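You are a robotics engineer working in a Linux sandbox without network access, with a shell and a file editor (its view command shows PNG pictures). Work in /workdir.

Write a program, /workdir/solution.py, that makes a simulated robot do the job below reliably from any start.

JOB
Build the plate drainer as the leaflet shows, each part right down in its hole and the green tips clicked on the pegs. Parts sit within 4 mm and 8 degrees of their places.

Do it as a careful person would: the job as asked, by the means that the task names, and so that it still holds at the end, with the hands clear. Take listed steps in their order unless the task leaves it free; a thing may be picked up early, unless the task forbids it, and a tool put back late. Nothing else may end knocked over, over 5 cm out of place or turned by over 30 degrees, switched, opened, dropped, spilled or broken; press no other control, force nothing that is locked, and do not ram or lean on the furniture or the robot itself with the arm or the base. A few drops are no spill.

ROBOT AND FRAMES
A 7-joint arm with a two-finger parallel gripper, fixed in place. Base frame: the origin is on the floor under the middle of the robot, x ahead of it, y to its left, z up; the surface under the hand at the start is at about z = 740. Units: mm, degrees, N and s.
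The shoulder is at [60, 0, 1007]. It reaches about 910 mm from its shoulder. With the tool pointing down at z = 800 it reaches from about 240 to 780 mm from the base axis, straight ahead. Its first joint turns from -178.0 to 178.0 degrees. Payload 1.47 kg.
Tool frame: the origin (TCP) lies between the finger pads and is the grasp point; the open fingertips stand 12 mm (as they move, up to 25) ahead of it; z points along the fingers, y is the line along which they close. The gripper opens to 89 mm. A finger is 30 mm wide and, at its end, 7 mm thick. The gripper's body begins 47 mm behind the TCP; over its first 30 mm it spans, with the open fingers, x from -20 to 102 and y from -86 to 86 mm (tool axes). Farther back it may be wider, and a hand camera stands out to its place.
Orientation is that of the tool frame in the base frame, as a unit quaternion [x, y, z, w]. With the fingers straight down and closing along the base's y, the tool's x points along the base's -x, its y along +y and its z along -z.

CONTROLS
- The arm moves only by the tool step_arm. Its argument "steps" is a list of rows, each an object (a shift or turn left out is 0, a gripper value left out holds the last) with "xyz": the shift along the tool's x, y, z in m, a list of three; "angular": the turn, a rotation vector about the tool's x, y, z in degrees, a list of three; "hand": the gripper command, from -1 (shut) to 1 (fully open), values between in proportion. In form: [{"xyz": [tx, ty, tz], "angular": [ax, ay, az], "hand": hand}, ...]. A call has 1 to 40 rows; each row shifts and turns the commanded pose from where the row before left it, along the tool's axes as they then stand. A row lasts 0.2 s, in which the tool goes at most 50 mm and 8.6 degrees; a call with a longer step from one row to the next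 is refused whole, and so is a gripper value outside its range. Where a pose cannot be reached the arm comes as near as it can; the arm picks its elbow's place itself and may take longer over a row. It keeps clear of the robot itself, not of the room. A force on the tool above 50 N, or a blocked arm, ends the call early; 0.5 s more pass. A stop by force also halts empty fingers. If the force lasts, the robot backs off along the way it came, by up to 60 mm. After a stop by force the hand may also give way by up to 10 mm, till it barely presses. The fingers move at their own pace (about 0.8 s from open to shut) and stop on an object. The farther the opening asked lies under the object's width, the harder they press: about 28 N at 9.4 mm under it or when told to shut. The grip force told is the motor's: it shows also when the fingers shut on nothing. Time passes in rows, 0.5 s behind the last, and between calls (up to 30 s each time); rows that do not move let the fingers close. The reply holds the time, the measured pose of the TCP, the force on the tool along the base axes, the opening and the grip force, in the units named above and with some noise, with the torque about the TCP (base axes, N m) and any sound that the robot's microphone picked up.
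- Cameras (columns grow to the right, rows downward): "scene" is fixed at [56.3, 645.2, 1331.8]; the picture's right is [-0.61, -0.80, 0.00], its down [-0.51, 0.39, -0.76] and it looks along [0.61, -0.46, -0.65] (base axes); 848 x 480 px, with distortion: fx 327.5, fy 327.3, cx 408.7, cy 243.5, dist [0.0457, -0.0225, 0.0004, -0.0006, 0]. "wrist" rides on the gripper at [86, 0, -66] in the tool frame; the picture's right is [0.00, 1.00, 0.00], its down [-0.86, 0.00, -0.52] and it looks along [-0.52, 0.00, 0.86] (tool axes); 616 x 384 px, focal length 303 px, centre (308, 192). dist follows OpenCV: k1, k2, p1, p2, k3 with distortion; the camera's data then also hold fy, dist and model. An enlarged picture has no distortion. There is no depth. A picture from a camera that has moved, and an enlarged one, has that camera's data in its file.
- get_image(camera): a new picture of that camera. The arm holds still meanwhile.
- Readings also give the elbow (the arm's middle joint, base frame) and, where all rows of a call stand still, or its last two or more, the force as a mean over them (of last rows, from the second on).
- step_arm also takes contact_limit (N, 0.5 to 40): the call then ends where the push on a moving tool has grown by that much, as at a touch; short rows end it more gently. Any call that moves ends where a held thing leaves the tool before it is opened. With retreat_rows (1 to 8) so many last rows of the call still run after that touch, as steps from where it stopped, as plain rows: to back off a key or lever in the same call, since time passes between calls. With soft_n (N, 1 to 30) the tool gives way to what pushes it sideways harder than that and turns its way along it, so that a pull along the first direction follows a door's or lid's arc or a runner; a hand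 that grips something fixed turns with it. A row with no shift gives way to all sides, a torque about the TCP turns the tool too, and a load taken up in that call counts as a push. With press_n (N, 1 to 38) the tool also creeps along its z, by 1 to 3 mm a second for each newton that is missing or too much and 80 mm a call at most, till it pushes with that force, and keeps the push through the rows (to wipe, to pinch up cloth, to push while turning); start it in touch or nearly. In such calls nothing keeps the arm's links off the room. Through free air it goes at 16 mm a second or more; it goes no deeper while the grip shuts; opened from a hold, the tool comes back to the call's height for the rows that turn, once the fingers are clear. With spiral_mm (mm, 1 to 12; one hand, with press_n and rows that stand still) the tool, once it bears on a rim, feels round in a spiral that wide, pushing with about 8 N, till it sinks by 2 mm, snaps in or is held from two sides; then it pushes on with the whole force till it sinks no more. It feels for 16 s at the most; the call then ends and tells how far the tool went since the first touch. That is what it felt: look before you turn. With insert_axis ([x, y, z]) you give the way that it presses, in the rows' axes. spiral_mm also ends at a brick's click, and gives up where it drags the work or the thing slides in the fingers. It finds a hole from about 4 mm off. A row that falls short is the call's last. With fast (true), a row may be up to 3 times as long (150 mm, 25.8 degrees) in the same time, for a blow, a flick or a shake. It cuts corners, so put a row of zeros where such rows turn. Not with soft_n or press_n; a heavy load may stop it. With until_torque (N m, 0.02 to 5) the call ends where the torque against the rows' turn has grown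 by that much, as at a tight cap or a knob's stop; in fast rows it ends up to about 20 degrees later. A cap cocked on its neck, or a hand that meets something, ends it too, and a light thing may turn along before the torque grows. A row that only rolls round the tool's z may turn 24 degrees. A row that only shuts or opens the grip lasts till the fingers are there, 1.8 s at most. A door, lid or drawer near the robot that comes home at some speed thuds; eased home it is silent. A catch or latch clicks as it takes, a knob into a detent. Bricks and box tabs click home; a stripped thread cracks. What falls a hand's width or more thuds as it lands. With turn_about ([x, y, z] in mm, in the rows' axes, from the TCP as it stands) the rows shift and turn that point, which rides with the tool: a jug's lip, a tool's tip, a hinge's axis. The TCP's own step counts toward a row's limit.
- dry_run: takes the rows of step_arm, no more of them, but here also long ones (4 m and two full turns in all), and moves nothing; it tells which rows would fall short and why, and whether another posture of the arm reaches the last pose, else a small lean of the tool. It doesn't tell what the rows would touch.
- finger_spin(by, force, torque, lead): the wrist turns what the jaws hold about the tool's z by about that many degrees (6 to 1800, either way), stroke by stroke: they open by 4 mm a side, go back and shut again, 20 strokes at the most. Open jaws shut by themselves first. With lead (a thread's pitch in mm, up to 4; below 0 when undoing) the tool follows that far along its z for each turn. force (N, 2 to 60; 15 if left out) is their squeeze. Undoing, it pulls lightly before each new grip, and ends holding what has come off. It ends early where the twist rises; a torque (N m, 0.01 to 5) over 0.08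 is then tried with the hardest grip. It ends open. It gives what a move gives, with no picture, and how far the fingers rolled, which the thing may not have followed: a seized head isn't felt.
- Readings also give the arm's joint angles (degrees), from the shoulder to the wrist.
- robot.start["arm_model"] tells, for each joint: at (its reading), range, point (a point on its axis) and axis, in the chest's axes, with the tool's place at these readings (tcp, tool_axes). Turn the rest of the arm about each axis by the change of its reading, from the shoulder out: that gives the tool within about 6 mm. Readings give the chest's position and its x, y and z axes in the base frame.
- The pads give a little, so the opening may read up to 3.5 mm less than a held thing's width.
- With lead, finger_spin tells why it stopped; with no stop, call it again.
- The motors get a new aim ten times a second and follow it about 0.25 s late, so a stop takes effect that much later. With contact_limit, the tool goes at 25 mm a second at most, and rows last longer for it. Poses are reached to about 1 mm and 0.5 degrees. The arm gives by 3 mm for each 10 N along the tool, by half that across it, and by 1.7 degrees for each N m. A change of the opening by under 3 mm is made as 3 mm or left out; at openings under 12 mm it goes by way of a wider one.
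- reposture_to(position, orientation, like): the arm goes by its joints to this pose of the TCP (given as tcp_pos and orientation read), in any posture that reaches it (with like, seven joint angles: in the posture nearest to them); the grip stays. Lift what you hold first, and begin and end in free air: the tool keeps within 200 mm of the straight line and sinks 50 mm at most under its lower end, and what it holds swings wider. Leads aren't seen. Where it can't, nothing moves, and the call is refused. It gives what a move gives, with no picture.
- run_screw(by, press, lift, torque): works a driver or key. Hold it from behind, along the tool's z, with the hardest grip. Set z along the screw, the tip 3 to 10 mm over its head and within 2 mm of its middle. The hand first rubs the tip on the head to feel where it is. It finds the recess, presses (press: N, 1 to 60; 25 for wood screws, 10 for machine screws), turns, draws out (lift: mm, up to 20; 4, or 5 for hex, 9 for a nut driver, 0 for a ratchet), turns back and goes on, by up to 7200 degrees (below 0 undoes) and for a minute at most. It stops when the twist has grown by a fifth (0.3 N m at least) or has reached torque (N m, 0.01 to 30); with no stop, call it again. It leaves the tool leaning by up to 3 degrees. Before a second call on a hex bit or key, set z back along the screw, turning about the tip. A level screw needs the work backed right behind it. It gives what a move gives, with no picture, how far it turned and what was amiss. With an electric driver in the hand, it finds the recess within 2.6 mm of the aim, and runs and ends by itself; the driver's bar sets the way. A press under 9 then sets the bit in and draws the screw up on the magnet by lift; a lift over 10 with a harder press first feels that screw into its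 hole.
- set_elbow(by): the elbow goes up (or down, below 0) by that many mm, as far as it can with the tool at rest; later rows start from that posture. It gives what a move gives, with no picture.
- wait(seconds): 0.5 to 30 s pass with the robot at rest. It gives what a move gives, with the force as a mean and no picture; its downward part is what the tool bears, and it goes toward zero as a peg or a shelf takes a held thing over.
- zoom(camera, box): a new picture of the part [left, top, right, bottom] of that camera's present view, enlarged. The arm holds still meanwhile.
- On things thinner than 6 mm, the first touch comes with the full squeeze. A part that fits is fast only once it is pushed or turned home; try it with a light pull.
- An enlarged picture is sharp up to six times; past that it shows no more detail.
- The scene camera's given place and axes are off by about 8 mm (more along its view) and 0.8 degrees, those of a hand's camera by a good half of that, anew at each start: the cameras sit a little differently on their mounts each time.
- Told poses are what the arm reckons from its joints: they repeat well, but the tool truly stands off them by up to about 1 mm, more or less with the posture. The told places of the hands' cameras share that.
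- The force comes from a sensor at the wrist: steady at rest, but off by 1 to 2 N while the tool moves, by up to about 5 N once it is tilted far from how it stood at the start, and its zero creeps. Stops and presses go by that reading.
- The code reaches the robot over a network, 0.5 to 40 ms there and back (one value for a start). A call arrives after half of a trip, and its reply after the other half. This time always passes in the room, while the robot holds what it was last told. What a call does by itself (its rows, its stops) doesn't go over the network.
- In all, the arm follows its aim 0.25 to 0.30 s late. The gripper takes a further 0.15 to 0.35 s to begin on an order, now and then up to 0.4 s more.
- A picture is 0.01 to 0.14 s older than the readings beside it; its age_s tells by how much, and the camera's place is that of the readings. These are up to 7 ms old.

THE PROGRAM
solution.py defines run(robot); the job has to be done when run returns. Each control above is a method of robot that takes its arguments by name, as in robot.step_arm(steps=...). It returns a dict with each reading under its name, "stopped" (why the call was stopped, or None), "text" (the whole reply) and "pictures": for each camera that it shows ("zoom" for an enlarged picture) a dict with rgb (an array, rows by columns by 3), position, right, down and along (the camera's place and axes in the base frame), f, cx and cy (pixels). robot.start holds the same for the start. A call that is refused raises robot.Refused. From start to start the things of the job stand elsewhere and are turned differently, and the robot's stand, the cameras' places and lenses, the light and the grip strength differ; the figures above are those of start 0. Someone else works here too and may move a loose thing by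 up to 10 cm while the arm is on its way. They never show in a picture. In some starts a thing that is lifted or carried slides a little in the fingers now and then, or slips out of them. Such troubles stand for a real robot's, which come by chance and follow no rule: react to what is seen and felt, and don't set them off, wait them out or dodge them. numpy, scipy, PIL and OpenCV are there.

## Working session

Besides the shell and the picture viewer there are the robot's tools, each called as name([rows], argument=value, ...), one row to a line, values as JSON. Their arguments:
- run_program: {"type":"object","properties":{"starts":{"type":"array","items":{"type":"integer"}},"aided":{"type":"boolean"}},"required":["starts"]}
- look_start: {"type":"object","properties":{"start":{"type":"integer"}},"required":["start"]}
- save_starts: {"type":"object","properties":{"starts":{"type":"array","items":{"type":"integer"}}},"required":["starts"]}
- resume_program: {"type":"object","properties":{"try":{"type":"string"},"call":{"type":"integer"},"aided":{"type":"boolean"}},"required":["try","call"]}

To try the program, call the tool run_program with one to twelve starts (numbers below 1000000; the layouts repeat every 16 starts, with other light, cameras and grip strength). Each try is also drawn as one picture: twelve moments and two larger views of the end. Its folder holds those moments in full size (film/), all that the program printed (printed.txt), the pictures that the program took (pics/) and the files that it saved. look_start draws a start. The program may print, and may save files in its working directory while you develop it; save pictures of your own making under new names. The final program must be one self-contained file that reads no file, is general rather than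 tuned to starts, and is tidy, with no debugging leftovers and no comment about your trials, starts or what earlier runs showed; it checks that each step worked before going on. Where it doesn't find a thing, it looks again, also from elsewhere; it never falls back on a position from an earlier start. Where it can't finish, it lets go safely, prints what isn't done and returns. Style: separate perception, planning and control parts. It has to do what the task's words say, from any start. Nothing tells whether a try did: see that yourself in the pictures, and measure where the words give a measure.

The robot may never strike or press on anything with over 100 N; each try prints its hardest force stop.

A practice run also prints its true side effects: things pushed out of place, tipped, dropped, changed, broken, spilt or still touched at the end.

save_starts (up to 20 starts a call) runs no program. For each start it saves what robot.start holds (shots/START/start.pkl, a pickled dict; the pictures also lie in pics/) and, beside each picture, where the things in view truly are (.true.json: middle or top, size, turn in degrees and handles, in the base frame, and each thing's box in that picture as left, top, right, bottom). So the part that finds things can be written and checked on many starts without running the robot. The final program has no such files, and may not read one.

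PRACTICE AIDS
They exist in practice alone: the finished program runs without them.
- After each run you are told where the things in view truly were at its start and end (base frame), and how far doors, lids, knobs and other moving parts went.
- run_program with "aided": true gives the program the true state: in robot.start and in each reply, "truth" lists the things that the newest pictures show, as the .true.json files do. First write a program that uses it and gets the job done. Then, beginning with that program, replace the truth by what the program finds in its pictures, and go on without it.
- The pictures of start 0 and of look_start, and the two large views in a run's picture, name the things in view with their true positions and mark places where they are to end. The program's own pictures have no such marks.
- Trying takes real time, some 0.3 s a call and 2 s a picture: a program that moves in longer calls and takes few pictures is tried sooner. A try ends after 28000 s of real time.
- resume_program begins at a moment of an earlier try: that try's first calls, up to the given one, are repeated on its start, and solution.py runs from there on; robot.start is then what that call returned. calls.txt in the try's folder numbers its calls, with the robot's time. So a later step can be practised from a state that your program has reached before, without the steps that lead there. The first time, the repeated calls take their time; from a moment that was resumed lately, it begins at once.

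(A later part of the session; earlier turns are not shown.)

```bash
cd /workdir && cat src/10_geometry.py src/20_kit.py
```

```text
"""Builds the plate drainer: pegs, green tips, tall hoops, low hoops, pot, drain insert.

Lengths are mm, angles degrees. A pose is a 4 x 4 matrix in the base frame; most
helpers also take stacks of poses.
"""
from itertools import combinations

import cv2
import numpy as np
from scipy.optimize import least_squares
from scipy.spatial.transform import Rotation

# =============================================================================
# Geometry
# =============================================================================

X, Y, Z = np.eye(3)
NOWHERE = np.zeros(3)


class Trouble(Exception):
    """A step that could not be done."""


def length(vectors):
    return np.sqrt((np.asarray(vectors) ** 2).sum(-1))


def unit(vectors):
    return vectors / (length(vectors)[..., None] + 1e-12)


def wrap(angle):
    return (angle + 180.0) % 360.0 - 180.0


def angle_between(a, b):
    return np.degrees(np.arccos(np.clip((unit(a) * unit(b)).sum(-1), -1, 1)))


def heading(vectors):
    return np.degrees(np.arctan2(vectors[..., 1], vectors[..., 0]))


def shift(offsets):
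    offsets = np.asarray(offsets, float)
    poses = np.tile(np.eye(4), offsets.shape[:-1] + (1, 1))
    poses[..., :3, 3] = offsets
    return poses


def turn(axis, angles=1.0):
    """Turns by rotation vectors, or about one axis by each of the angles."""
    vectors = np.asarray(angles, float)[..., None] * np.asarray(axis, float)
    poses = shift(np.zeros(vectors.shape))
    matrices = Rotation.from_rotvec(vectors.reshape(-1, 3), degrees=True).as_matrix()
    poses[..., :3, :3] = matrices.reshape(vectors.shape + (3,))
    return poses


def turn_of(poses):
    vectors = Rotation.from_matrix(poses[..., :3, :3].reshape(-1, 3, 3)).as_rotvec(degrees=True)
    return vectors.reshape(poses.shape[:-2] + (3,))


def swing(a, b):
    """Rotation vector of the smallest turn from direction a to direction b."""
    return unit(np.cross(a, b)) * angle_between(a, b)[..., None]


def pose_from(axes, position):
    left, _, right = np.linalg.svd(np.array(axes, float).T)
    pose = shift(position)
    pose[:3, :3] = left @ right
    return pose


def inverse(poses):
    return np.linalg.inv(poses)


def place(poses, points):
    """Points given in the poses' own frames, in the outer frame."""
    points = np.asarray(points, float)
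    if points.ndim == 1:
        return poses[..., :3, :3] @ points + poses[..., :3, 3]
    return points @ np.swapaxes(poses[..., :3, :3], -1, -2) + poses[..., None, :3, 3]


def origin(poses):
    return poses[..., :3, 3]


def axis_z(poses):
    return poses[..., :3, 2]


def lattice(*values):
    """Every combination of the values, one to a row."""
    return np.stack(np.meshgrid(*values, indexing="ij"), -1).reshape(-1, len(values)).astype(float)


def span(first, last, step):
    return np.linspace(first, last, int(np.ceil(abs(last - first) / step)) + 1)


def variants(pose, frame, x=(0,), y=(0,), z=(0,), about_x=(0,), about_y=(0,)):
    """The pose under every combination of these shifts and turns in the frame."""
    moves = lattice(x, y, z, about_x, about_y, [0])
    return frame @ shift(moves[:, :3]) @ turn(moves[:, 3:]) @ inverse(frame) @ pose


def along(corners, step):
    """Evenly spread points on a line through the corners, with their directions and spacing."""
    corners = np.asarray(corners, float)
    way = np.r_[0, np.cumsum(length(np.diff(corners, axis=0)))]
    count = max(1, round(way[-1] / step))
    marks = (np.arange(count) + 0.5) * way[-1] / count
    points = np.column_stack([np.interp(marks, way, column) for column in corners.T])
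    directions = unit(np.diff(corners, axis=0))[np.searchsorted(way, marks) - 1]
    return points, directions, way[-1] / count


def circle(radius, height, count, centre=(0, 0)):
    angles = np.radians(np.arange(count) * 360.0 / count)
    return np.column_stack([centre[0] + radius * np.cos(angles), centre[1] + radius * np.sin(angles),
                            np.full(count, height)])


def box_distance(points, low, high):
    """Signed distance of points from an axis-parallel box."""
    out = np.maximum(low - points, points - high)
    return length(np.maximum(out, 0)) + np.minimum(out.max(-1), 0)


class Outline:
    """The lines along which a thing shows edges, as samples in its own frame.

    A sample is a point of a centre line, its direction and the radius of the rounding
    about it. The edge lies where the line of sight grazes that rounding. It counts while
    its outward normal lies within two bounds and its face is turned to the camera.
    """

    def __init__(self, table=np.zeros((0, 17))):
        self.table = table
        self.point, self.direction, self.bound_a, self.bound_b, self.face = (
            table[:, 3 * i:3 * i + 3] for i in range(5))
        self.radius, self.weight = table[:, 15], table[:, 16]

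    def __add__(self, other):
        return Outline(np.vstack([self.table, other.table]))

    @classmethod
    def of(cls, points, directions, weight, radius=0.0, bounds=(NOWHERE, NOWHERE), face=NOWHERE):
        vectors = [np.broadcast_to(v, points.shape) for v in (points, directions, *bounds, face)]
        return cls(np.column_stack(vectors + [np.full(len(points), v) for v in (radius, weight)]))

    @classmethod
    def rod(cls, corners, radius, step):
        points, directions, spacing = along(corners, step)
        return cls.of(points, directions, spacing, radius) + cls.of(points, -directions, spacing, radius)

    @classmethod
    def rim(cls, radius, height, way, count, rounding=0.0):
        """The end of a turned part, as far as it is on the silhouette; way is Z or -Z."""
        points = circle(radius - rounding, height - way[2] * rounding, count)
        outward = circle(1, 0, count)
        sides = [cls.of(points, sign * np.cross(Z, outward), 2 * np.pi * radius / count, rounding,
                        (outward, way)) for sign in (1, -1)]
        return sides[0] + sides[1]

    @classmethod
    def ring(cls, radius, height, face, count, centre=(0, 0)):
        """A sharp round edge on a flat face."""
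        return cls.of(circle(radius, height, count, centre), np.cross(Z, circle(1, 0, count)),
                      2 * np.pi * radius / count, face=face)

    @classmethod
    def rectangle(cls, low, high, step):
        """Sharp straight edges on the face z = 0."""
        corners = [(x, y, 0) for x, y in (low, (high[0], low[1]), high, (low[0], high[1]), low)]
        return cls.of(*along(corners, step), face=Z)

    def moved(self, pose):
        vectors = [v @ pose[:3, :3].T for v in (self.direction, self.bound_a, self.bound_b, self.face)]
        return Outline(np.column_stack([place(pose, self.point), *vectors, self.radius, self.weight]))

    def thinned(self, count):
        share = max(1.0, len(self.table) / count)
        table = self.table[np.arange(0, len(self.table) - 0.5, share).astype(int)].copy()
        table[:, 16] *= share
        return Outline(table)

    def seen_from(self, eyes):
        """Edge points, their outward normals and their visible lengths (0 where unseen)."""
        sight = self.point - eyes[..., None, :]
        normals = np.cross(self.direction, sight)
        aside = length(normals) + 1e-9
        normals /= aside[..., None]
        seen = (((normals * self.bound_a).sum(-1) >= 0) & ((normals * self.bound_b).sum(-1) >= 0)
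                & ((sight * self.face).sum(-1) <= 0) & (aside > 1.1 * self.radius))
        grazed = self.radius / np.sqrt(np.maximum(1 - (self.radius / aside) ** 2, 0.1))
        points = self.point + grazed[..., None] * normals
        return points, normals, seen * self.weight * aside / length(sight)


# =============================================================================
# The kit and the hand: sizes and shapes
# =============================================================================

TABLE_GUESS = 740.0
BOARD_HALF = np.array([105.0, 170.0])
BOARD_THICKNESS = 26.0
MAT_HALF = np.array([165.0, 440.0])
MAT_THICKNESS = 10.0
HOLE_DEPTH = 18.5
HOOP_HALF = 40.0
HOLDER_HEIGHT = 16.0
RACK_PITCH = 33.0
LEAFLET_HALF, LEAFLET_HEIGHT, LEAFLET_SLOPE = 210.0, 297.0, 60.0

# Seats in the board's frame: origin amid its top, x toward the peg row, y away from the recess.
PEG_SEATS = [(68.0, y) for y in (-120.0, -40.0, 40.0, 120.0)]
HOOP_SEATS = [(-40.0, 145.0 - 30.0 * i) for i in range(7)]
POT_SEAT = (-40.0, -115.0)
HOOP_HOLES = [(x + side * HOOP_HALF, y) for x, y in HOOP_SEATS for side in (-1, 1)]
HOLES = np.array([(x, y, 0.0) for x, y in HOOP_HOLES + PEG_SEATS])

DOWN = turn(X, 180.0)
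CAMERA_IN_TOOL = pose_from([(0, 1, 0), (-0.856, 0, -0.517), (-0.517, 0, 0.856)], (86.5, 0, -66.7))
WIDEST = 88.8
PAD_HALF = 15.0


def fingertip(opening):
    """How far the fingertips stand ahead of the TCP; the fingers swing on 55 mm links."""
    return np.sqrt(55.0 ** 2 - (opening / 2 - 8.2) ** 2) - 29.4


def finger_boxes(opening):
    """Pads first, then the bars and links behind them, as (low, high) corners in the tool frame."""
    gap, tip = opening / 2, fingertip(opening)
    boxes = []
    for half, inner, outer, back, front in ((PAD_HALF, gap, gap + 7, 42, 0), (9, gap + 7, gap + 14.5, 40, 11),
                                            (15, gap, gap + 18, 58, 36), (15, gap, gap + 35, 66, 52),
                                            (12, 0, gap + 55, 105, 62)):
        boxes += [((-half, inner, tip - back), (half, outer, tip - front)),
                  ((-half, -outer, tip - back), (half, -inner, tip - front))]
    return np.array(boxes, float)


BODY_BOXES = np.array([((-27, -58, -100), (27, 58, -47)), ((-40, -58, -170), (40, 58, -100)),
                       ((66, -16, -90), (108, 16, -46)), ((30, -8, -145), (85, 8, -75)),
                       ((-68, -25, -160), (-35, 25, -90)), ((-50, -50, -290), (50, 50, -170))], float)


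class Grasp:
    """A way to hold a part: the tool's pose in the part's frame, the width held and the opening
    with which the fingers come and go. The pads bear about a point on a rod of the part."""

    def __init__(self, pose, width, opening, cost=0.0, point=NOWHERE, rod=Z):
        self.pose, self.width, self.opening, self.cost = pose, width, opening, cost
        self.point, self.rod = point, rod


def end_grasps(level, width, opening, sideways=(0,), cost=0.0):
    """Hold something round along z from above, with the fingertips down to level."""
    return [Grasp(shift(level * Z) @ DOWN @ turn(Y, tilt) @ shift((aside, 0, -fingertip(width))), width, opening,
                  cost + abs(tilt) / 30 + abs(aside) / 10, (level + 10) * Z)
            for tilt, aside in lattice((0, -15, 15, -30, 30), sideways)]


def side_grasps(level, width, opening, depth, cost=0.0):
    """Hold something round along z about level, the pads' leading corner depth past its axis.
    The tool is tilted from the z axis, with its camera to either side."""
    grasps = []
    for tilt, flip in lattice((45, 60, 75, 90, 105, 120, 135, 150), (0, 180)):
        sin, cos = np.sin(np.radians(tilt)), np.cos(np.radians(tilt))
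        # The axis crosses the pad from its leading side edge to its end, or to its other side edge.
        start = depth * cos / sin
        end = -np.copysign(min(depth * sin / max(abs(cos), 1e-6), 2 * PAD_HALF / sin - abs(start)), cos)
        corner = np.array([-depth, 0, level - (start + end) / 2])
        pad_end = corner + np.copysign(PAD_HALF, cos) * np.array([cos, 0, -sin])
        pose = shift(pad_end) @ DOWN @ turn(Y, -tilt) @ turn(Z, flip) @ shift((0, 0, -fingertip(width)))
        grasps.append(Grasp(pose, width, opening, cost + tilt / 30, level * Z))
    return grasps


def hoop_grasps(height, wire):
    """By the bar, best rolled so that the camera sees both feet; else by a leg, which for a flat hoop has
    to do with the very ends of the fingers."""
    grasps, bar = [], (height - wire / 2) * Z
    for roll, cost in ((10, 2.5), (20, 0.0), (32, 0.5), (45, 1.2), (60, 5.0), (90, 7.0), (120, 7.0), (150, 7.0)):
        for side, pitch in lattice((-1, 1), (-30, -15, 0, 15, 30) if roll < 50 else (-25, 0, 25)):
            pose = shift(bar) @ DOWN @ turn(X, side * roll) @ turn(Y, pitch) @ shift((9.0 - fingertip(wire)) * Z)
            grasps.append(Grasp(pose, wire, wire + 12, cost + abs(pitch) / 20, bar, X))
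    for level, depth, cost in ((height - 30, wire / 2 - 0.8, 3.0), (height - 35, 8.0, 2.5), (16, 8.0, 5.0)):
        for side in (-1, 1):
            leg = shift(side * HOOP_HALF * X)
            grasps += [Grasp(leg @ turn(Z, 90.0) @ grasp.pose, wire, grasp.opening, grasp.cost, place(leg, grasp.point))
                       for grasp in side_grasps(level, wire, wire + 14, depth, cost)]
    return grasps


def balls_along(corners, radius):
    points = along(corners, radius * 1.5)[0]
    return np.column_stack([points, np.full(len(points), radius)])


def balls_round(radius, height, size):
    points = circle(radius - size, height, int(4 * radius / size))
    return np.column_stack([points, np.full(len(points), size)])


class Kind:
    """A kind of thing. A part's frame has z up and its origin under the part as it stands.

    Its outline is for seeing it and its balls for keeping clear of it. The marks are heights on
    its axis at which it has its colour; its stances are the ways it can rest on a level top. Its
    shank holds points along a straight stretch of it, which runs along z.
    """

    def __init__(self, name, outline, height=0.0, balls=None, grasps=(), lying=None, colour=None, marks=(),
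                 spins=np.arange(0, 360, 15), feet=((0, 0, 0),), shank=()):
        self.name, self.outline, self.height, self.balls = name, outline, height, balls
        self.colour, self.marks = colour, np.outer(marks, Z)
        self.spins, self.feet = turn(Z, spins), np.array(feet, float)
        self.round, self.shank = len(spins) > 2, np.reshape(shank, (-1, 3))
        self.rough = outline.thinned(90)
        self.middle = np.array([0, 0, height / 2])
        self.size = length(outline.point - self.middle).max()
        self.standing = np.eye(4)
        self.lying = None if lying is None else lying @ shift(-self.middle)
        self.grasps = sorted(filter(self.fits_hand, grasps), key=lambda grasp: grasp.cost)

    def fits_hand(self, grasp):
        centres = place(inverse(grasp.pose), self.balls[:, :3])
        return all((box_distance(centres, low, high) > self.balls[:, 3] + margin).all()
                   for boxes, margin in ((BODY_BOXES, 4.0), (finger_boxes(grasp.width), -0.8))
                   for low, high in boxes)


def make_peg(radius=5.0, height=115.0):
    outline = (Outline.rod([(0, 0, 3), (0, 0, height - 3)], radius, 3.0)
               + Outline.rim(radius - 0.3, height, Z, 24, 2.0) + Outline.rim(radius - 0.3, 0, -Z, 24, 2.0))
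    grasps = end_grasps(height - 28, 2 * radius, 28.0) + side_grasps(height - 25, 2 * radius, 28.0, radius - 1.0)
    return Kind("peg", outline, height, balls_along([(0, 0, 1), (0, 0, height - 1)], radius), grasps,
                shift((0, 0, radius)) @ turn(Y, 90.0), "wood", (35, 70, 105),
                shank=lattice([0], [0], span(15, height / 2, 5)))


def make_tip(radius=9.5, height=21.5, rounding=5.5):
    outline = (Outline.rod([(0, 0, 0), (0, 0, height - rounding)], radius, 1.5)
               + Outline.rim(radius, height, Z, 32, rounding) + Outline.rim(radius, 0, -Z, 32))
    balls = np.vstack([[(0, 0, height - radius, radius)], balls_round(radius, 2.5, 2.5)])
    grasps = (end_grasps(5.0, 2 * radius, 36.0, (0, -7, 7, -11, 11)) + end_grasps(11.5, 2 * radius, 36.0, cost=3.0)
              + side_grasps(9.0, 2 * radius, 36.0, radius - 2.0))
    return Kind("tip", outline, height, balls, grasps, shift((0, 0, radius)) @ turn(Y, 90.0), "green", (6, 15))


def make_hoop(name, height, radius=3.0, bend=16.5):
    quarter = np.radians(np.linspace(0, 90, 7))
    corner = np.column_stack([HOOP_HALF - bend + bend * np.cos(quarter), 0 * quarter,
                              height - radius - bend + bend * np.sin(quarter)])
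    half = np.vstack([[(HOOP_HALF, 0, 1.0)], corner])
    wire = np.vstack([half, half[::-1] * (-1, 1, 1)])
    outline, feet = Outline.rod(wire, radius, 3.0), [(-HOOP_HALF, 0, 0), (HOOP_HALF, 0, 0)]
    for foot in feet:
        outline += Outline.rim(radius, 0, -Z, 12, 1.0).moved(shift(foot))
    return Kind(name, outline, height, balls_along(wire, radius), hoop_grasps(height, 2 * radius),
                shift((0, 0, radius)) @ turn(X, 90.0), spins=(0, 180), feet=feet,
                shank=lattice([HOOP_HALF], [0], span(10, height - 28, 6)))


def make_pot(radius=29.0, height=95.0, wall=3.0):
    outline = (Outline.rod([(0, 0, 3), (0, 0, height)], radius, 4.0) + Outline.rim(radius, 0, -Z, 40, 2.5)
               + Outline.rim(radius, height, Z, 40) + Outline.ring(radius - wall, height, Z, 32))
    balls = [balls_round(radius, level, 3.0) for level in (3.0, height - 3)]
    balls += [balls_round(radius, level, 5.0) for level in span(14, height - 14, 12)]
    grasps = (end_grasps(height - 32, 2 * radius, 82.0) + side_grasps(height - 25, 2 * radius, 82.0, 14.0)
              + side_grasps(28.0, 2 * radius, 82.0, 14.0, cost=2.0))
    return Kind("pot", outline, height, np.vstack(balls), grasps, shift((0, 0, radius)) @ turn(Y, 90.0))


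def make_insert(radius=24.5, height=118.0, stem=3.5, knob=8.0, neck=98.0, disc=3.0):
    outline = (Outline.rim(radius, 0, -Z, 40) + Outline.rim(radius, disc, Z, 40)
               + Outline.rod([(0, 0, 25), (0, 0, neck - 5)], stem, 4.0) + Outline.rim(knob, neck, -Z, 20, 2.0)
               + Outline.rod([(0, 0, neck + 2), (0, 0, height - 3)], knob, 3.0)
               + Outline.rim(knob, height, Z, 20, 3.0))
    balls = np.vstack([balls_round(radius, 3.0, 3.0), balls_along([(0, 0, 3), (0, 0, neck)], stem),
                       [(0, 0, neck + knob, knob), (0, 0, height - knob, knob)]])
    grasps = (end_grasps(neck + 2, 2 * knob, 40.0) + side_grasps(height - 10, 2 * knob, 40.0, knob - 2.0)
              + side_grasps(50.0, 2 * stem, 32.0, 9.0, cost=2.0))
    droop = np.degrees(np.arcsin((radius - knob) / (height - 5)))
    return Kind("insert", outline, height, balls, grasps,
                shift((0, 0, (radius + knob) / 2 - 0.3)) @ turn(Y, 90.0 + droop), "green", (2, height - 10),
                shank=lattice([0], [0], span(20, neck - 10, 6)))


def make_board():
    outline = Outline.rectangle(-BOARD_HALF, BOARD_HALF, 12.0) + Outline.ring(29.3, 0, Z, 24, POT_SEAT)
    for centres, radius in ((HOOP_HOLES, 3.6), (PEG_SEATS, 5.4)):
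        for centre in centres:
            outline += Outline.ring(radius, 0, Z, 10, centre)
    return Kind("board", outline)


PEG, TIP, POT, INSERT = make_peg(), make_tip(), make_pot(), make_insert()
TALL_HOOP, LOW_HOOP = make_hoop("tall hoop", 108.0), make_hoop("low hoop", 76.0)
KIT = {PEG: 4, INSERT: 1, POT: 1, TIP: 4, TALL_HOOP: 4, LOW_HOOP: 3}
HELD_UPRIGHT = (PEG, TALL_HOOP, LOW_HOOP)
BOARD = make_board()
SHANK = Kind("shank", Outline.rod([(0, 0, -15), (0, 0, 15)], 3.0, 3.0))
MAT = Kind("mat", Outline.rectangle(-MAT_HALF, MAT_HALF, 20.0))
LEAFLET = Kind("leaflet", Outline.rectangle((-LEAFLET_HALF, 0), (LEAFLET_HALF, LEAFLET_HEIGHT), 15.0))


class Seat:
    """A place for a part. Its mouth lies on the board or on the part in the host seat, and the
    part goes in by depth."""

    def __init__(self, name, kind, mouth, depth=HOLE_DEPTH, host=None):
        self.name, self.kind, self.mouth, self.depth, self.host = name, kind, mouth, depth, host
        self.part = None


def leaflet_steps():
    """The seats, in the leaflet's order."""
    pegs = [Seat(f"peg {i + 1}", PEG, (*spot, 0)) for i, spot in enumerate(PEG_SEATS[::-1])]
    tips = [Seat(f"tip {i + 1}", TIP, (0, 0, PEG.height), 12.5, peg) for i, peg in enumerate(pegs)]
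    hoops = [Seat(f"hoop {i + 1}", TALL_HOOP if i < 4 else LOW_HOOP, (*spot, 0)) for i, spot in enumerate(HOOP_SEATS)]
    pot = Seat("pot", POT, (*POT_SEAT, 0))
    return pegs + tips + hoops + [pot, Seat("insert", INSERT, (0, 0, POT.height), 89.0, pot)]
```

```bash
cd /workdir && cat src/30_perception.py
```

```text
# =============================================================================
# Perception
# =============================================================================

GOOD_FIT = 0.55


class View:
    """A picture from the hand camera. The camera tells how it truly sits on its mount."""

    def __init__(self, picture, camera, opening):
        self.rgb = np.asarray(picture["rgb"], np.float32)
        self.told = pose_from([picture[k] for k in ("right", "down", "along")], picture["position"])
        self.focal = picture["f"]
        self.centre = np.array([picture["cx"], picture["cy"]]) - 0.5
        self.camera, self.opening = camera, opening
        self.kept = {}

    @property
    def pose(self):
        return self.told @ self.camera.error

    def keep(self, key, make):
        if key not in self.kept:
            self.kept[key] = make()

    def forget(self):
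        self.kept = {}

    def pixels(self, local):
        return local[..., :2] / np.maximum(local[..., 2:], 1e-3) * self.focal + self.centre

    def project(self, points):
        return self.pixels(place(inverse(self.pose), points))

    def rays(self, pixels):
        local = np.concatenate([(pixels - self.centre) / self.focal, np.ones(pixels.shape[:-1] + (1,))], -1)
        return local @ self.pose[:3, :3].T

    def on_level(self, pixels, level):
        rays, eye = self.rays(pixels), origin(self.pose)
        return eye + rays * ((level - eye[2]) / np.minimum(rays[..., 2:], -1e-3))

    def sample(self, image, pixels):
        """Nearest values of a picture-sized array."""
        columns = np.clip(pixels[..., 0] + 0.5, 0, image.shape[1] - 1).astype(int)
        rows = np.clip(pixels[..., 1] + 0.5, 0, image.shape[0] - 1).astype(int)
        return image[rows, columns]

    def clear(self):
        """Where the picture shows something other than the fingers."""
        def make():
            mask = np.zeros(self.rgb.shape[:2], np.uint8)
            mask[3:-3, 3:-3] = 1
            for low, high in finger_boxes(self.opening)[:8]:
                corners = lattice(*zip(low - 0.8, high + 0.8))
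                pixels = self.pixels(place(inverse(CAMERA_IN_TOOL @ self.camera.error), corners))
                cv2.fillConvexPoly(mask, cv2.convexHull(np.clip(pixels, -9999, 9999).astype(np.int32)), 0)
            return mask > 0
        return self.keep("clear", make)

    def shows(self, points):
        return self.sample(self.clear(), self.project(points))

    def colour(self, name):
        """How much each pixel is of that colour, from 0 to 1."""
        def make():
            return colour_share(cv2.GaussianBlur(self.rgb, (0, 0), 0.8) / self.camera.white, name)
        return self.keep(name, make)

    def slopes(self):
        return self.keep("slopes", lambda: slopes_of(cv2.GaussianBlur(self.rgb, (0, 0), 1.0)))

    def straight_edges(self):
        """The rays through the two ends of each straight edge."""
        def make():
            found = cv2.createLineSegmentDetector().detect(self.rgb.mean(-1).astype(np.uint8))[0]
            ends = np.zeros((0, 2, 2)) if found is None else found.reshape(-1, 2, 2)
            return self.rays(ends[(length(ends[:, 1] - ends[:, 0]) > 12) & self.sample(self.clear(), ends.mean(1))])
        return self.keep("straight", make)

    def faintest(self):
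        """The least slope that stands out from the grain."""
        return self.keep("faintest", lambda: 0.5 + 2.0 * np.percentile(length(self.slopes()[0][::4, ::4]), 40))

    def evidence(self, green, blur):
        """Edge directions as complex numbers, spread over blur pixels.

        Those of green things point out of them; else their angle is doubled and so has no sign.
        """
        blur = 2 ** (round(2 * np.log2(max(blur, 1.0))) / 2)

        def make():
            if green:
                across, down = slopes_of(cv2.GaussianBlur(self.colour("green"), (0, 0), blur))
                field = -(across + 1j * down) * 2.8 * blur
            else:
                across, down = self.slopes()
                power = (across ** 2 + down ** 2).sum(-1) + (1.5 * self.faintest()) ** 2
                parts = [cv2.GaussianBlur(part.sum(-1) / power, (0, 0), blur)
                         for part in (across ** 2 - down ** 2, 2 * across * down)]
                field = (parts[0] + 1j * parts[1]) * max(1.0, blur / 2)
            return (field / np.maximum(1, abs(field))).astype(np.complex64)
        return self.keep((green, blur), make)

    def expect(self, outline, poses, floor=None):
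        """Where an outline shows: points in the camera's frame, pixels, normals and weights."""
        to_camera = inverse(self.pose) @ poses
        points, normals, weights = outline.seen_from(origin(inverse(to_camera)))
        local = place(to_camera, points)
        pixels = self.pixels(local)
        normals = unit(normals @ np.swapaxes(to_camera[..., :2, :3], -1, -2))
        weights = weights * self.sample(self.clear(), pixels)
        if floor is not None:
            weights = weights * (local @ self.pose[2, :3] + self.pose[2, 3] > floor)
        return local, pixels, normals, weights


def slopes_of(image):
    return cv2.Sobel(image, cv2.CV_32F, 1, 0) / 8, cv2.Sobel(image, cv2.CV_32F, 0, 1) / 8


def colour_share(rgb, name):
    red, green, blue = np.moveaxis(rgb, -1, 0)
    if name == "green":
        share = ((green - np.maximum(red, blue)) / (green + 10) - 0.10) / 0.12
    else:
        share = np.minimum((red - blue) / (red + 20) - 0.25, (red - green) / (red + 20) - 0.03) / 0.06
    return np.clip(share, 0, 1).astype(np.float32)


def white_of(views):
    """The colour cast, from the greyish pixels."""
    rgb = np.vstack([view.rgb[::4, ::4].reshape(-1, 3) for view in views])
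    grey = rgb[(rgb.min(1) > 50) & (rgb.max(1) < 245) & (rgb.min(1) > 0.75 * rgb.max(1))]
    return np.median(grey / grey.mean(1, keepdims=True), axis=0) if len(grey) else np.ones(3, np.float32)


# ---- the board, and the camera's seat on its mount

def wood_centres(picture, level):
    """Where the patches of wood in any camera's picture lie at that level, the largest first."""
    wood = colour_share(np.asarray(picture["rgb"], np.float32), "wood") > 0.5
    _, _, stats, centres = cv2.connectedComponentsWithStats(
        cv2.morphologyEx(wood.astype(np.uint8), cv2.MORPH_OPEN, np.ones((5, 5))))
    found = []
    for index in 1 + np.argsort(-stats[1:, cv2.CC_STAT_AREA])[:3]:
        right, down = (centres[index] - (picture["cx"], picture["cy"])) / picture["f"]
        ray = np.array([right, down, 1.0]) @ np.array([picture[k] for k in ("right", "down", "along")])
        if ray[2] < -0.2 and stats[index, cv2.CC_STAT_AREA] > 400:
            found.append(picture["position"] + ray * (level - picture["position"][2]) / ray[2])
    return found


def hole_spots(view, level):
    """Middles of the small dark spots in wood, in pixels."""
    size = 2 * int(10 * view.focal / (origin(view.pose)[2] - level)) + 1
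    red, wood = view.rgb[..., 0], view.colour("wood")
    around = cv2.morphologyEx(cv2.GaussianBlur(red, (0, 0), 1.0), cv2.MORPH_CLOSE, np.ones((size, size)))
    dark = 1 - red / (around + 1)
    count, labels, stats, _ = cv2.connectedComponentsWithStats((dark > 0.35).astype(np.uint8))
    spots = []
    for index in range(1, count):
        left, top, width, height, area = stats[index]
        if (area < 8 or max(width, height) > min(size, 2.5 * min(width, height)) or min(left, top) < 6
                or left + width > red.shape[1] - 6 or top + height > red.shape[0] - 6):
            continue
        window = np.s_[top - 5:top + height + 5, left - 5:left + width + 5]
        spot = cv2.dilate((labels[window] == index).astype(np.uint8), np.ones((5, 5)))
        ring = cv2.dilate(spot, np.ones((5, 5))) > spot
        if wood[window][ring].mean() > 0.9 and dark[window][ring].max() < 0.25:
            moments = cv2.moments(np.clip((dark[window] - 0.1) / 0.4, 0, 1) * spot)
            spots.append((left - 5 + moments["m10"] / moments["m00"], top - 5 + moments["m01"] / moments["m00"]))
    return np.array(spots).reshape(-1, 2)


def recognise_board(view, level):
    """The board's rough pose from its pattern of holes, with the spots seen and the holes that
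    they are; or None."""
    spots = hole_spots(view, level)
    if len(spots) < 12:
        return None
    points = view.on_level(spots, level)
    steps = points[:, None] - points
    gaps = length(steps) + 1e6 * np.eye(len(points))
    pitch = np.median(gaps.min(1))
    if abs(pitch - 30) > 8:
        return None
    eye = origin(view.pose)
    points = eye + (points - eye) * 30 / pitch
    rows = np.degrees(np.angle(np.exp(2j * np.radians(heading(steps[abs(gaps - pitch) < 3]))).sum())) / 2
    poses = np.concatenate([shift((points[:, None] - place(facing, HOLES)).reshape(-1, 3)) @ facing
                            for facing in turn(Z, [rows - 90, rows + 90])])
    misses = length(place(poses, HOLES)[:, :, None] - points)
    best = np.minimum(misses.min(-1), 7).sum(1).argmin()
    found = misses[best].min(-1) < 7
    if found.sum() < 13 or found[-4:].sum() < 2:
        return None
    return poses[best], spots[misses[best].argmin(-1)[found]], HOLES[found]


def calibrate(sightings, board, camera):
    """Fits the camera's seat and the board's pose to the holes seen; returns the board's pose."""
    # The unknowns: the camera's error, the board's, and that of the arm's reckoning in each view.
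    spreads = np.array([(5, 5, 8, 0.7, 0.7, 0.7), (50, 50, 50, 0.02, 0.02, 10)]
                       + [(0.5, 0.5, 0.5, 0.08, 0.08, 0.08)] * len(sightings))

    def motions(values):
        values = values.reshape(-1, 6) * spreads
        return shift(values[:, :3]) @ turn(values[:, 3:])

    def misses(values):
        error, board_error, *view_errors = motions(values)
        found = [view.pixels(place(inverse(view.told @ error @ slack) @ board @ board_error, holes)) - spots
                 for (view, spots, holes), slack in zip(sightings, view_errors)]
        return np.r_[np.concatenate(found).ravel() / 0.2, values]

    solution = least_squares(misses, np.zeros(spreads.size), loss="soft_l1", f_scale=3.0)
    if np.median(abs(solution.fun)) > 3:
        raise Trouble("the pictures of the board do not agree")
    camera.error, board_error = motions(solution.x)[:2]
    return board @ board_error


# ---- fitting outlines to pictures

class Fit:
    """A fitted pose; quality is the share of the outline that lies on edges."""

    def __init__(self, kind, pose, quality, views):
        self.kind, self.pose, self.quality, self.views = kind, pose, quality, views


def agreement(kind, views, poses, blur, floor=None):
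    """How well each of many poses fits the pictures, to within about blur mm."""
    scores, green = [], kind.colour == "green"
    for some in np.array_split(poses, 1 + len(poses) // 2000):
        total, seen = 0.0, kind.rough.weight.sum() / 3
        for view in views:
            local, pixels, normals, weights = view.expect(kind.rough, some, floor)
            if weights.any():
                scale = view.focal / np.median(local[..., 2][weights > 0])
                facing = (normals[..., 0] - 1j * normals[..., 1]) ** (1 if green else 2)
                found = view.sample(view.evidence(green, blur * scale), pixels)
                total = total + (weights * (found * facing).real).sum(-1)
                seen = seen + weights.sum(-1)
        scores.append(np.broadcast_to(total / seen, len(some)))
    return np.concatenate(scores)


def match_edges(kind, view, pose, reach, floor):
    """Looks for an edge across each sample of the outline.

    Returns the samples, the normals of the planes of sight through the edges found (both in
    the base frame), the samples' weights, whether an edge was found, and mm to a pixel.
    """
    local, pixels, normals, weights = view.expect(kind.outline, pose, floor)
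    local, pixels, normals, weights = (values[weights > 0] for values in (local, pixels, normals, weights))
    if len(local) < 8:
        return None
    scale = np.median(local[:, 2]) / view.focal
    width = max(reach / scale, 1.5)
    offsets = np.arange(-int(2 * width) - 6, int(2 * width) + 7) / 2
    grid = (pixels[:, None] + offsets[:, None] * normals[:, None]).astype(np.float32)

    def profile(image):
        return cv2.remap(image, grid, None, cv2.INTER_LINEAR, borderMode=cv2.BORDER_REPLICATE)

    across, down = map(profile, view.slopes())
    a, b = normals[:, 0, None, None], normals[:, 1, None, None]
    strength = length(across * a + down * b)
    merit = np.sqrt(strength) * (strength > np.maximum(view.faintest(), 1.5 * length(down * a - across * b)))
    if kind.colour == "green":
        share = profile(view.colour("green"))
        change = np.roll(share, 5, 1) - np.roll(share, -5, 1)
        merit = merit * change * (change > 0.25)
    peak = (strength >= np.roll(strength, 1, 1)) & (strength > np.roll(strength, -1, 1))
    merit = merit * peak * (abs(offsets) <= width) * np.exp(-(offsets / width) ** 2)
    rows, best = np.arange(len(local)), np.clip(merit.argmax(1), 1, len(offsets) - 2)
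    before, at, after = (strength[rows, best + i] for i in (-1, 0, 1))
    offset = offsets[best] + 0.25 * (after - before) / np.maximum(2 * at - before - after, 1e-6)
    found = merit.max(1) > 0
    edges = (pixels + (offset * found)[:, None] * normals - view.centre) / view.focal
    planes = unit(np.column_stack([normals, -(normals * edges).sum(1)]))
    return place(view.pose, local), planes @ view.pose[:3, :3].T, weights, found, scale


def refine(kind, views, pose, spread, frame=None, prior=None, floor=None, reaches=(3.0, 2.0, 1.2, 0.8)):
    """Draws a pose onto the edges. It may leave the prior by about spread: three shifts and
    three turns in the given frame (if none, level axes through the part's middle)."""
    prior = pose if prior is None else prior
    frame = shift(place(prior, kind.middle)) if frame is None else frame
    stiffness = 1 / np.array(spread, float) ** 2
    for reach in reaches:
        matches = [(view, match_edges(kind, view, pose, reach, floor)) for view in views]
        matches = [(origin(view.pose), *match) for view, match in matches if match]
        if not matches:
            return Fit(kind, pose, 0.0, 0)
        start = inverse(pose)
        for _ in range(3):
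            away = inverse(frame) @ pose @ inverse(prior) @ frame
            matrix, pull = np.diag(stiffness), -stiffness * np.r_[origin(away), turn_of(away)]
            shares = []
            for eye, points, planes, weights, found, scale in matches:
                points = place(pose @ start, points)
                gaps = ((points - eye) * planes).sum(1)
                levers = np.radians(np.cross(points - origin(frame), planes))
                rows = np.hstack([planes @ frame[:3, :3], levers @ frame[:3, :3]])
                noise = 0.12 + 0.4 * scale
                trust = found * weights * 60 / kind.outline.weight.sum() / noise ** 2
                trust = trust / (1 + (gaps / max(noise, reach / 3)) ** 2)
                matrix += rows.T @ (rows * trust[:, None])
                pull -= rows.T @ (gaps * trust)
                shares.append(((found * weights * np.exp(-(gaps / noise / 2.5) ** 2)).sum(), weights.sum()))
            step = np.linalg.solve(matrix, pull)
            pose = frame @ shift(step[:3]) @ turn(step[3:]) @ inverse(frame) @ pose
    met, seen = np.array(shares).T
    return Fit(kind, pose, met.sum() / seen.sum(), int((met > 0.1 * kind.outline.weight.sum()).sum()))


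def home_in(kind, views, pose, blur, freedom, frame=None, floor=None):
    """Random search round a rough pose, ever finer; freedom weighs the three shifts and turns."""
    random = np.random.default_rng(0)
    scales = np.array(freedom, float) * np.repeat([0.8, np.degrees(0.8 / kind.size)], 3)
    while blur > 0.9:
        centre = shift(place(pose, kind.middle)) if frame is None else frame
        steps = random.normal(size=(160, 6)) * scales * blur
        steps[0] = 0
        trials = centre @ shift(steps[:, :3]) @ turn(steps[:, 3:]) @ inverse(centre) @ pose
        pose = trials[agreement(kind, views, trials, blur, floor).argmax()]
        blur *= 0.75
    return pose


def best_fit(kind, views, guesses, blur, spread, floor=None, frame=None, reaches=(2.0, 1.2, 0.8)):
    """The fit from the most promising of many guesses."""
    pose = guesses[agreement(kind, views, guesses, blur, floor).argmax()]
    freedom = np.minimum(1, np.array(spread) / (6, 6, 6, 8, 8, 8))
    return refine(kind, views, home_in(kind, views, pose, blur, freedom, frame, floor), spread, frame, pose, floor,
                  reaches)


def in_colour(kind, views, points, slack):
    """Which points lie in the kind's colour, give or take slack mm, in most views that show them."""
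    hits, seen = np.zeros(points.shape[:-1]), np.zeros(points.shape[:-1])
    for view in views:
        size = 2 * int(slack * view.focal / np.median(length(points - origin(view.pose))) + 0.5) + 1
        pixels = view.project(points)
        shown = view.sample(view.clear(), pixels)
        hits += shown * (view.sample(cv2.dilate(view.colour(kind.colour), np.ones((size, size))), pixels) > 0.5)
        seen += shown
    return (hits >= min(2, len(views))) & (hits > 0.6 * seen)


def resting_poses(kind, views, spots, stance, yaws):
    """The ways the part may rest at the spots, as far as its colour allows."""
    if kind.colour and len(spots):
        spots = spots[in_colour(kind, views, spots + place(stance, kind.middle), 4.0)]
    poses = (shift(spots)[:, None] @ turn(Z, yaws) @ stance).reshape(-1, 4, 4)
    if kind.colour and len(poses):
        poses = poses[in_colour(kind, views, place(poses, kind.marks), 4.0).all(1)]
    return poses


def shanks_between(first, second):
    """Frames on the short straight lines that the edges in two pictures could be; z runs along them."""
    eyes, rays = [origin(view.pose) for view in (first, second)], [first.straight_edges(), second.straight_edges()]
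    planes = [unit(np.cross(ends[:, 0], ends[:, 1])) for ends in rays]
    pairs = np.nonzero(abs(planes[0] @ planes[1].T) < 0.99)
    rays, planes = ([values[index] for values, index in zip(both, pairs)] for both in (rays, planes))
    direction = unit(np.cross(*planes))
    ends = [eye + ray * ((plane @ (other - eye))[:, None] / (1e-9 + (ray * plane[:, None]).sum(-1)))[..., None]
            for eye, other, ray, plane in zip(eyes, eyes[::-1], rays, planes[::-1])]
    marks = np.sort((np.array(ends) * direction[:, None]).sum(-1))
    low, high = marks[..., 0].max(0), marks[..., 1].min(0)
    middles = ends[0][:, 0] + direction * ((low + high) / 2 - (ends[0][:, 0] * direction).sum(-1))[:, None]
    sound = (high - low > 12) & (np.ptp(marks, axis=(0, 2)) < 130)
    return shift(middles[sound]) @ turn(swing(Z, direction[sound]))


def askew_poses(kind, views, shanks):
    """The ways in which the part could have its shank on the likeliest of these lines."""
    scores, chosen = agreement(SHANK, views, shanks, 2.0), []
    while len(chosen) < 40 and scores.max() > 0.25:
        chosen.append(shanks[scores.argmax()])
        local = place(inverse(chosen[-1]), origin(shanks))
        scores = scores * ((length(local[:, :2]) > 5) | (abs(local[:, 2]) > 40))
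    rolls = turn(Z, [0] if kind.round else np.arange(0, 360, 8))
    ways = np.concatenate([rolls, rolls @ DOWN])[:, None] @ shift(-kind.shank)
    return (np.reshape(chosen, (-1, 1, 1, 4, 4)) @ ways).reshape(-1, 4, 4)


def discover(kind, views, guesses, blur, count, floor=None, askew=False):
    """Fits at the most promising places among many guesses, the best first. At each place, the
    different ways to lie or stand compete."""
    if not len(guesses):
        return []
    scores, middles, axes = agreement(kind, views, guesses, blur, floor), place(guesses, kind.middle), axis_z(guesses)
    spread = (8, 8, 8, 10, 10, 10) if askew else (8, 8, 1.0, 2, 2, 15) if kind.round else (8, 8, 1.0, 4, 4, 8)
    fits = []
    while len(fits) < count and scores.max() > 0.1:
        near = length(middles - middles[scores.argmax()]) < max(14.0, 3 * blur)
        enough, rivals = 0.6 * scores.max(), []
        open_ = near.copy()
        while len(rivals) < 4 and (open_ & (scores > enough)).any():
            best = np.where(open_, scores, -1).argmax()
            rivals.append(best_fit(kind, views, guesses[best][None], blur, spread, floor))
            open_ &= angle_between(axes, axes[best]) > 50
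        fits.append(max(rivals, key=lambda fit: fit.quality))
        scores[near] = 0
    return sorted(fits, key=lambda fit: -fit.quality)


def fit_at_rest(kind, views, pose):
    """Fits a part that stands or lies at about that pose."""
    frame, near = shift(place(pose, kind.middle)), span(-6, 6, 2)
    spread = (4, 4, 0.4, 0.7, 0.7, 0.01 if axis_z(pose)[2] > 0.9 else 5)
    return best_fit(kind, views, variants(pose, frame, near, near), 1.5, spread)


def fit_in_holder(kind, views, pose):
    """Fits a part that stands in a holder at about that pose; a hoop has room to lean there."""
    frame, near = pose @ shift(HOLDER_HEIGHT / 2 * Z), span(-4, 4, 2)
    leans, spread = ([0], (4, 4, 0.4, 0.7, 0.7, 0.01)) if kind.round else (span(-12, 12, 1.5), (2, 2, 0.5, 4, 0.7, 1))
    return best_fit(kind, views, variants(pose, frame, near, near, about_x=leans), 1.5, spread,
                    origin(pose)[2] + HOLDER_HEIGHT, frame)


def fit_in_seat(kind, views, home, pivot, floor, rise):
    """Fits a part that may lean about the pivot, and stand proud of its home pose by up to rise."""
    leans = span(-4, 4, 2)
    guesses = variants(home, pivot, z=span(0, rise, 2), about_x=leans, about_y=leans if kind.round else [0])
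    return best_fit(kind, views, guesses, 1.5, (0.6, 0.6, 0.05 + rise / 5, 3, 3 if kind.round else 1, 0.2), floor, pivot)


def fit_in_hand(kind, views, expected, pads, doubt):
    """Fits a held part: where it is expected, its height doubted by so many mm, or else wherever it may have
    slid. The pads' frame has x along the rod held and y across the pads, which leave it no play about z."""
    shifts = np.where(abs(pads[2, :3]) > 0.7, doubt, (2.0, 0.8, 2.0))
    turns = np.array([0.01 if kind.round else 4, 3, 0.4 if kind in HELD_UPRIGHT else 1.5])
    rough = home_in(kind, views, expected, 2.5, np.minimum(1, np.r_[shifts / 2, turns / 3]), pads)
    fit = max((refine(kind, views, pose, np.r_[shifts, turns], pads, expected) for pose in (expected, rough)),
              key=lambda fit: fit.quality)
    for doubtful, way, swung, blur in ((0.8, 3, 21, 2.5), (0.6, 4, 60, 4.0)):
        if fit.quality < doubtful:
            slides, swings = np.arange(-4, 5) * way, np.linspace(-swung, swung, 15 if swung < 30 else 21)
            guesses = variants(expected, pads, slides, [0], slides, [0] if kind.round else swings, swings)
            slid = best_fit(kind, views, guesses, blur, (4, 0.8, 4, *(turns * (1, 2, 1))), frame=pads)
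            fit = slid if slid.quality > fit.quality + 0.1 else fit
    return fit


def find_racked_hoops(views, guesses, floor):
    """Fits of the hoops in their rack. A clear one shows where the row runs; of the row's slots,
    those that look most like tall hoops hold these."""
    kinds, near = (TALL_HOOP, LOW_HOOP), (-3, 0, 3)
    count, rows = KIT[TALL_HOOP] + KIT[LOW_HOOP], []

    def run_totals(scores):
        return np.convolve(np.max(scores, 1), np.ones(count), "valid")

    def promise(slots):
        return run_totals([[agreement(kind, views, variants(slot, slot, near, near, about_x=span(-9, 9, 3)), 2.0,
                                      floor).max() for kind in kinds] for slot in slots]).max()

    for anchor in discover(LOW_HOOP, views, guesses, 3.0, 3, floor):
        row = shift(origin(anchor.pose)) @ turn(Z, heading(anchor.pose[:3, 0]))
        rows.append(row @ shift(np.outer(np.arange(1 - count, count) * RACK_PITCH, Y)))
    if not rows:
        return []
    fits = [[fit_in_holder(kind, views, slot) for kind in kinds] for slot in max(rows, key=promise)]
    scores = np.array([[fit.quality * (fit.views >= 2) for fit in pair] for pair in fits])
    filled = run_totals(scores).argmax() + np.arange(count)
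    tall_first = filled[np.argsort(scores[filled] @ (-1, 1))]
    if scores[filled].max(1).mean() < GOOD_FIT:
        return []
    return [fits[slot][rank >= KIT[TALL_HOOP]] for rank, slot in enumerate(tall_first)]


def find_mat(views, board):
    guesses = board @ shift(lattice(span(-64, 64, 8), span(-80, 80, 8), [-BOARD_THICKNESS]))
    return best_fit(MAT, views, guesses, 6.0, (10, 10, 0.1, 0.01, 0.01, 1), reaches=(8, 5, 3, 2))


def find_leaflet(views, board):
    places = lattice(span(130, 270, 14), span(-160, 160, 16), [-BOARD_THICKNESS - 5], span(-110, -70, 5))
    guesses = board @ shift(places[:, :3]) @ turn(Z, places[:, 3]) @ turn(X, LEAFLET_SLOPE)
    return best_fit(LEAFLET, views, guesses, 8.0, (12, 12, 1, 1, 1, 5), reaches=(8, 5, 3, 2))
```

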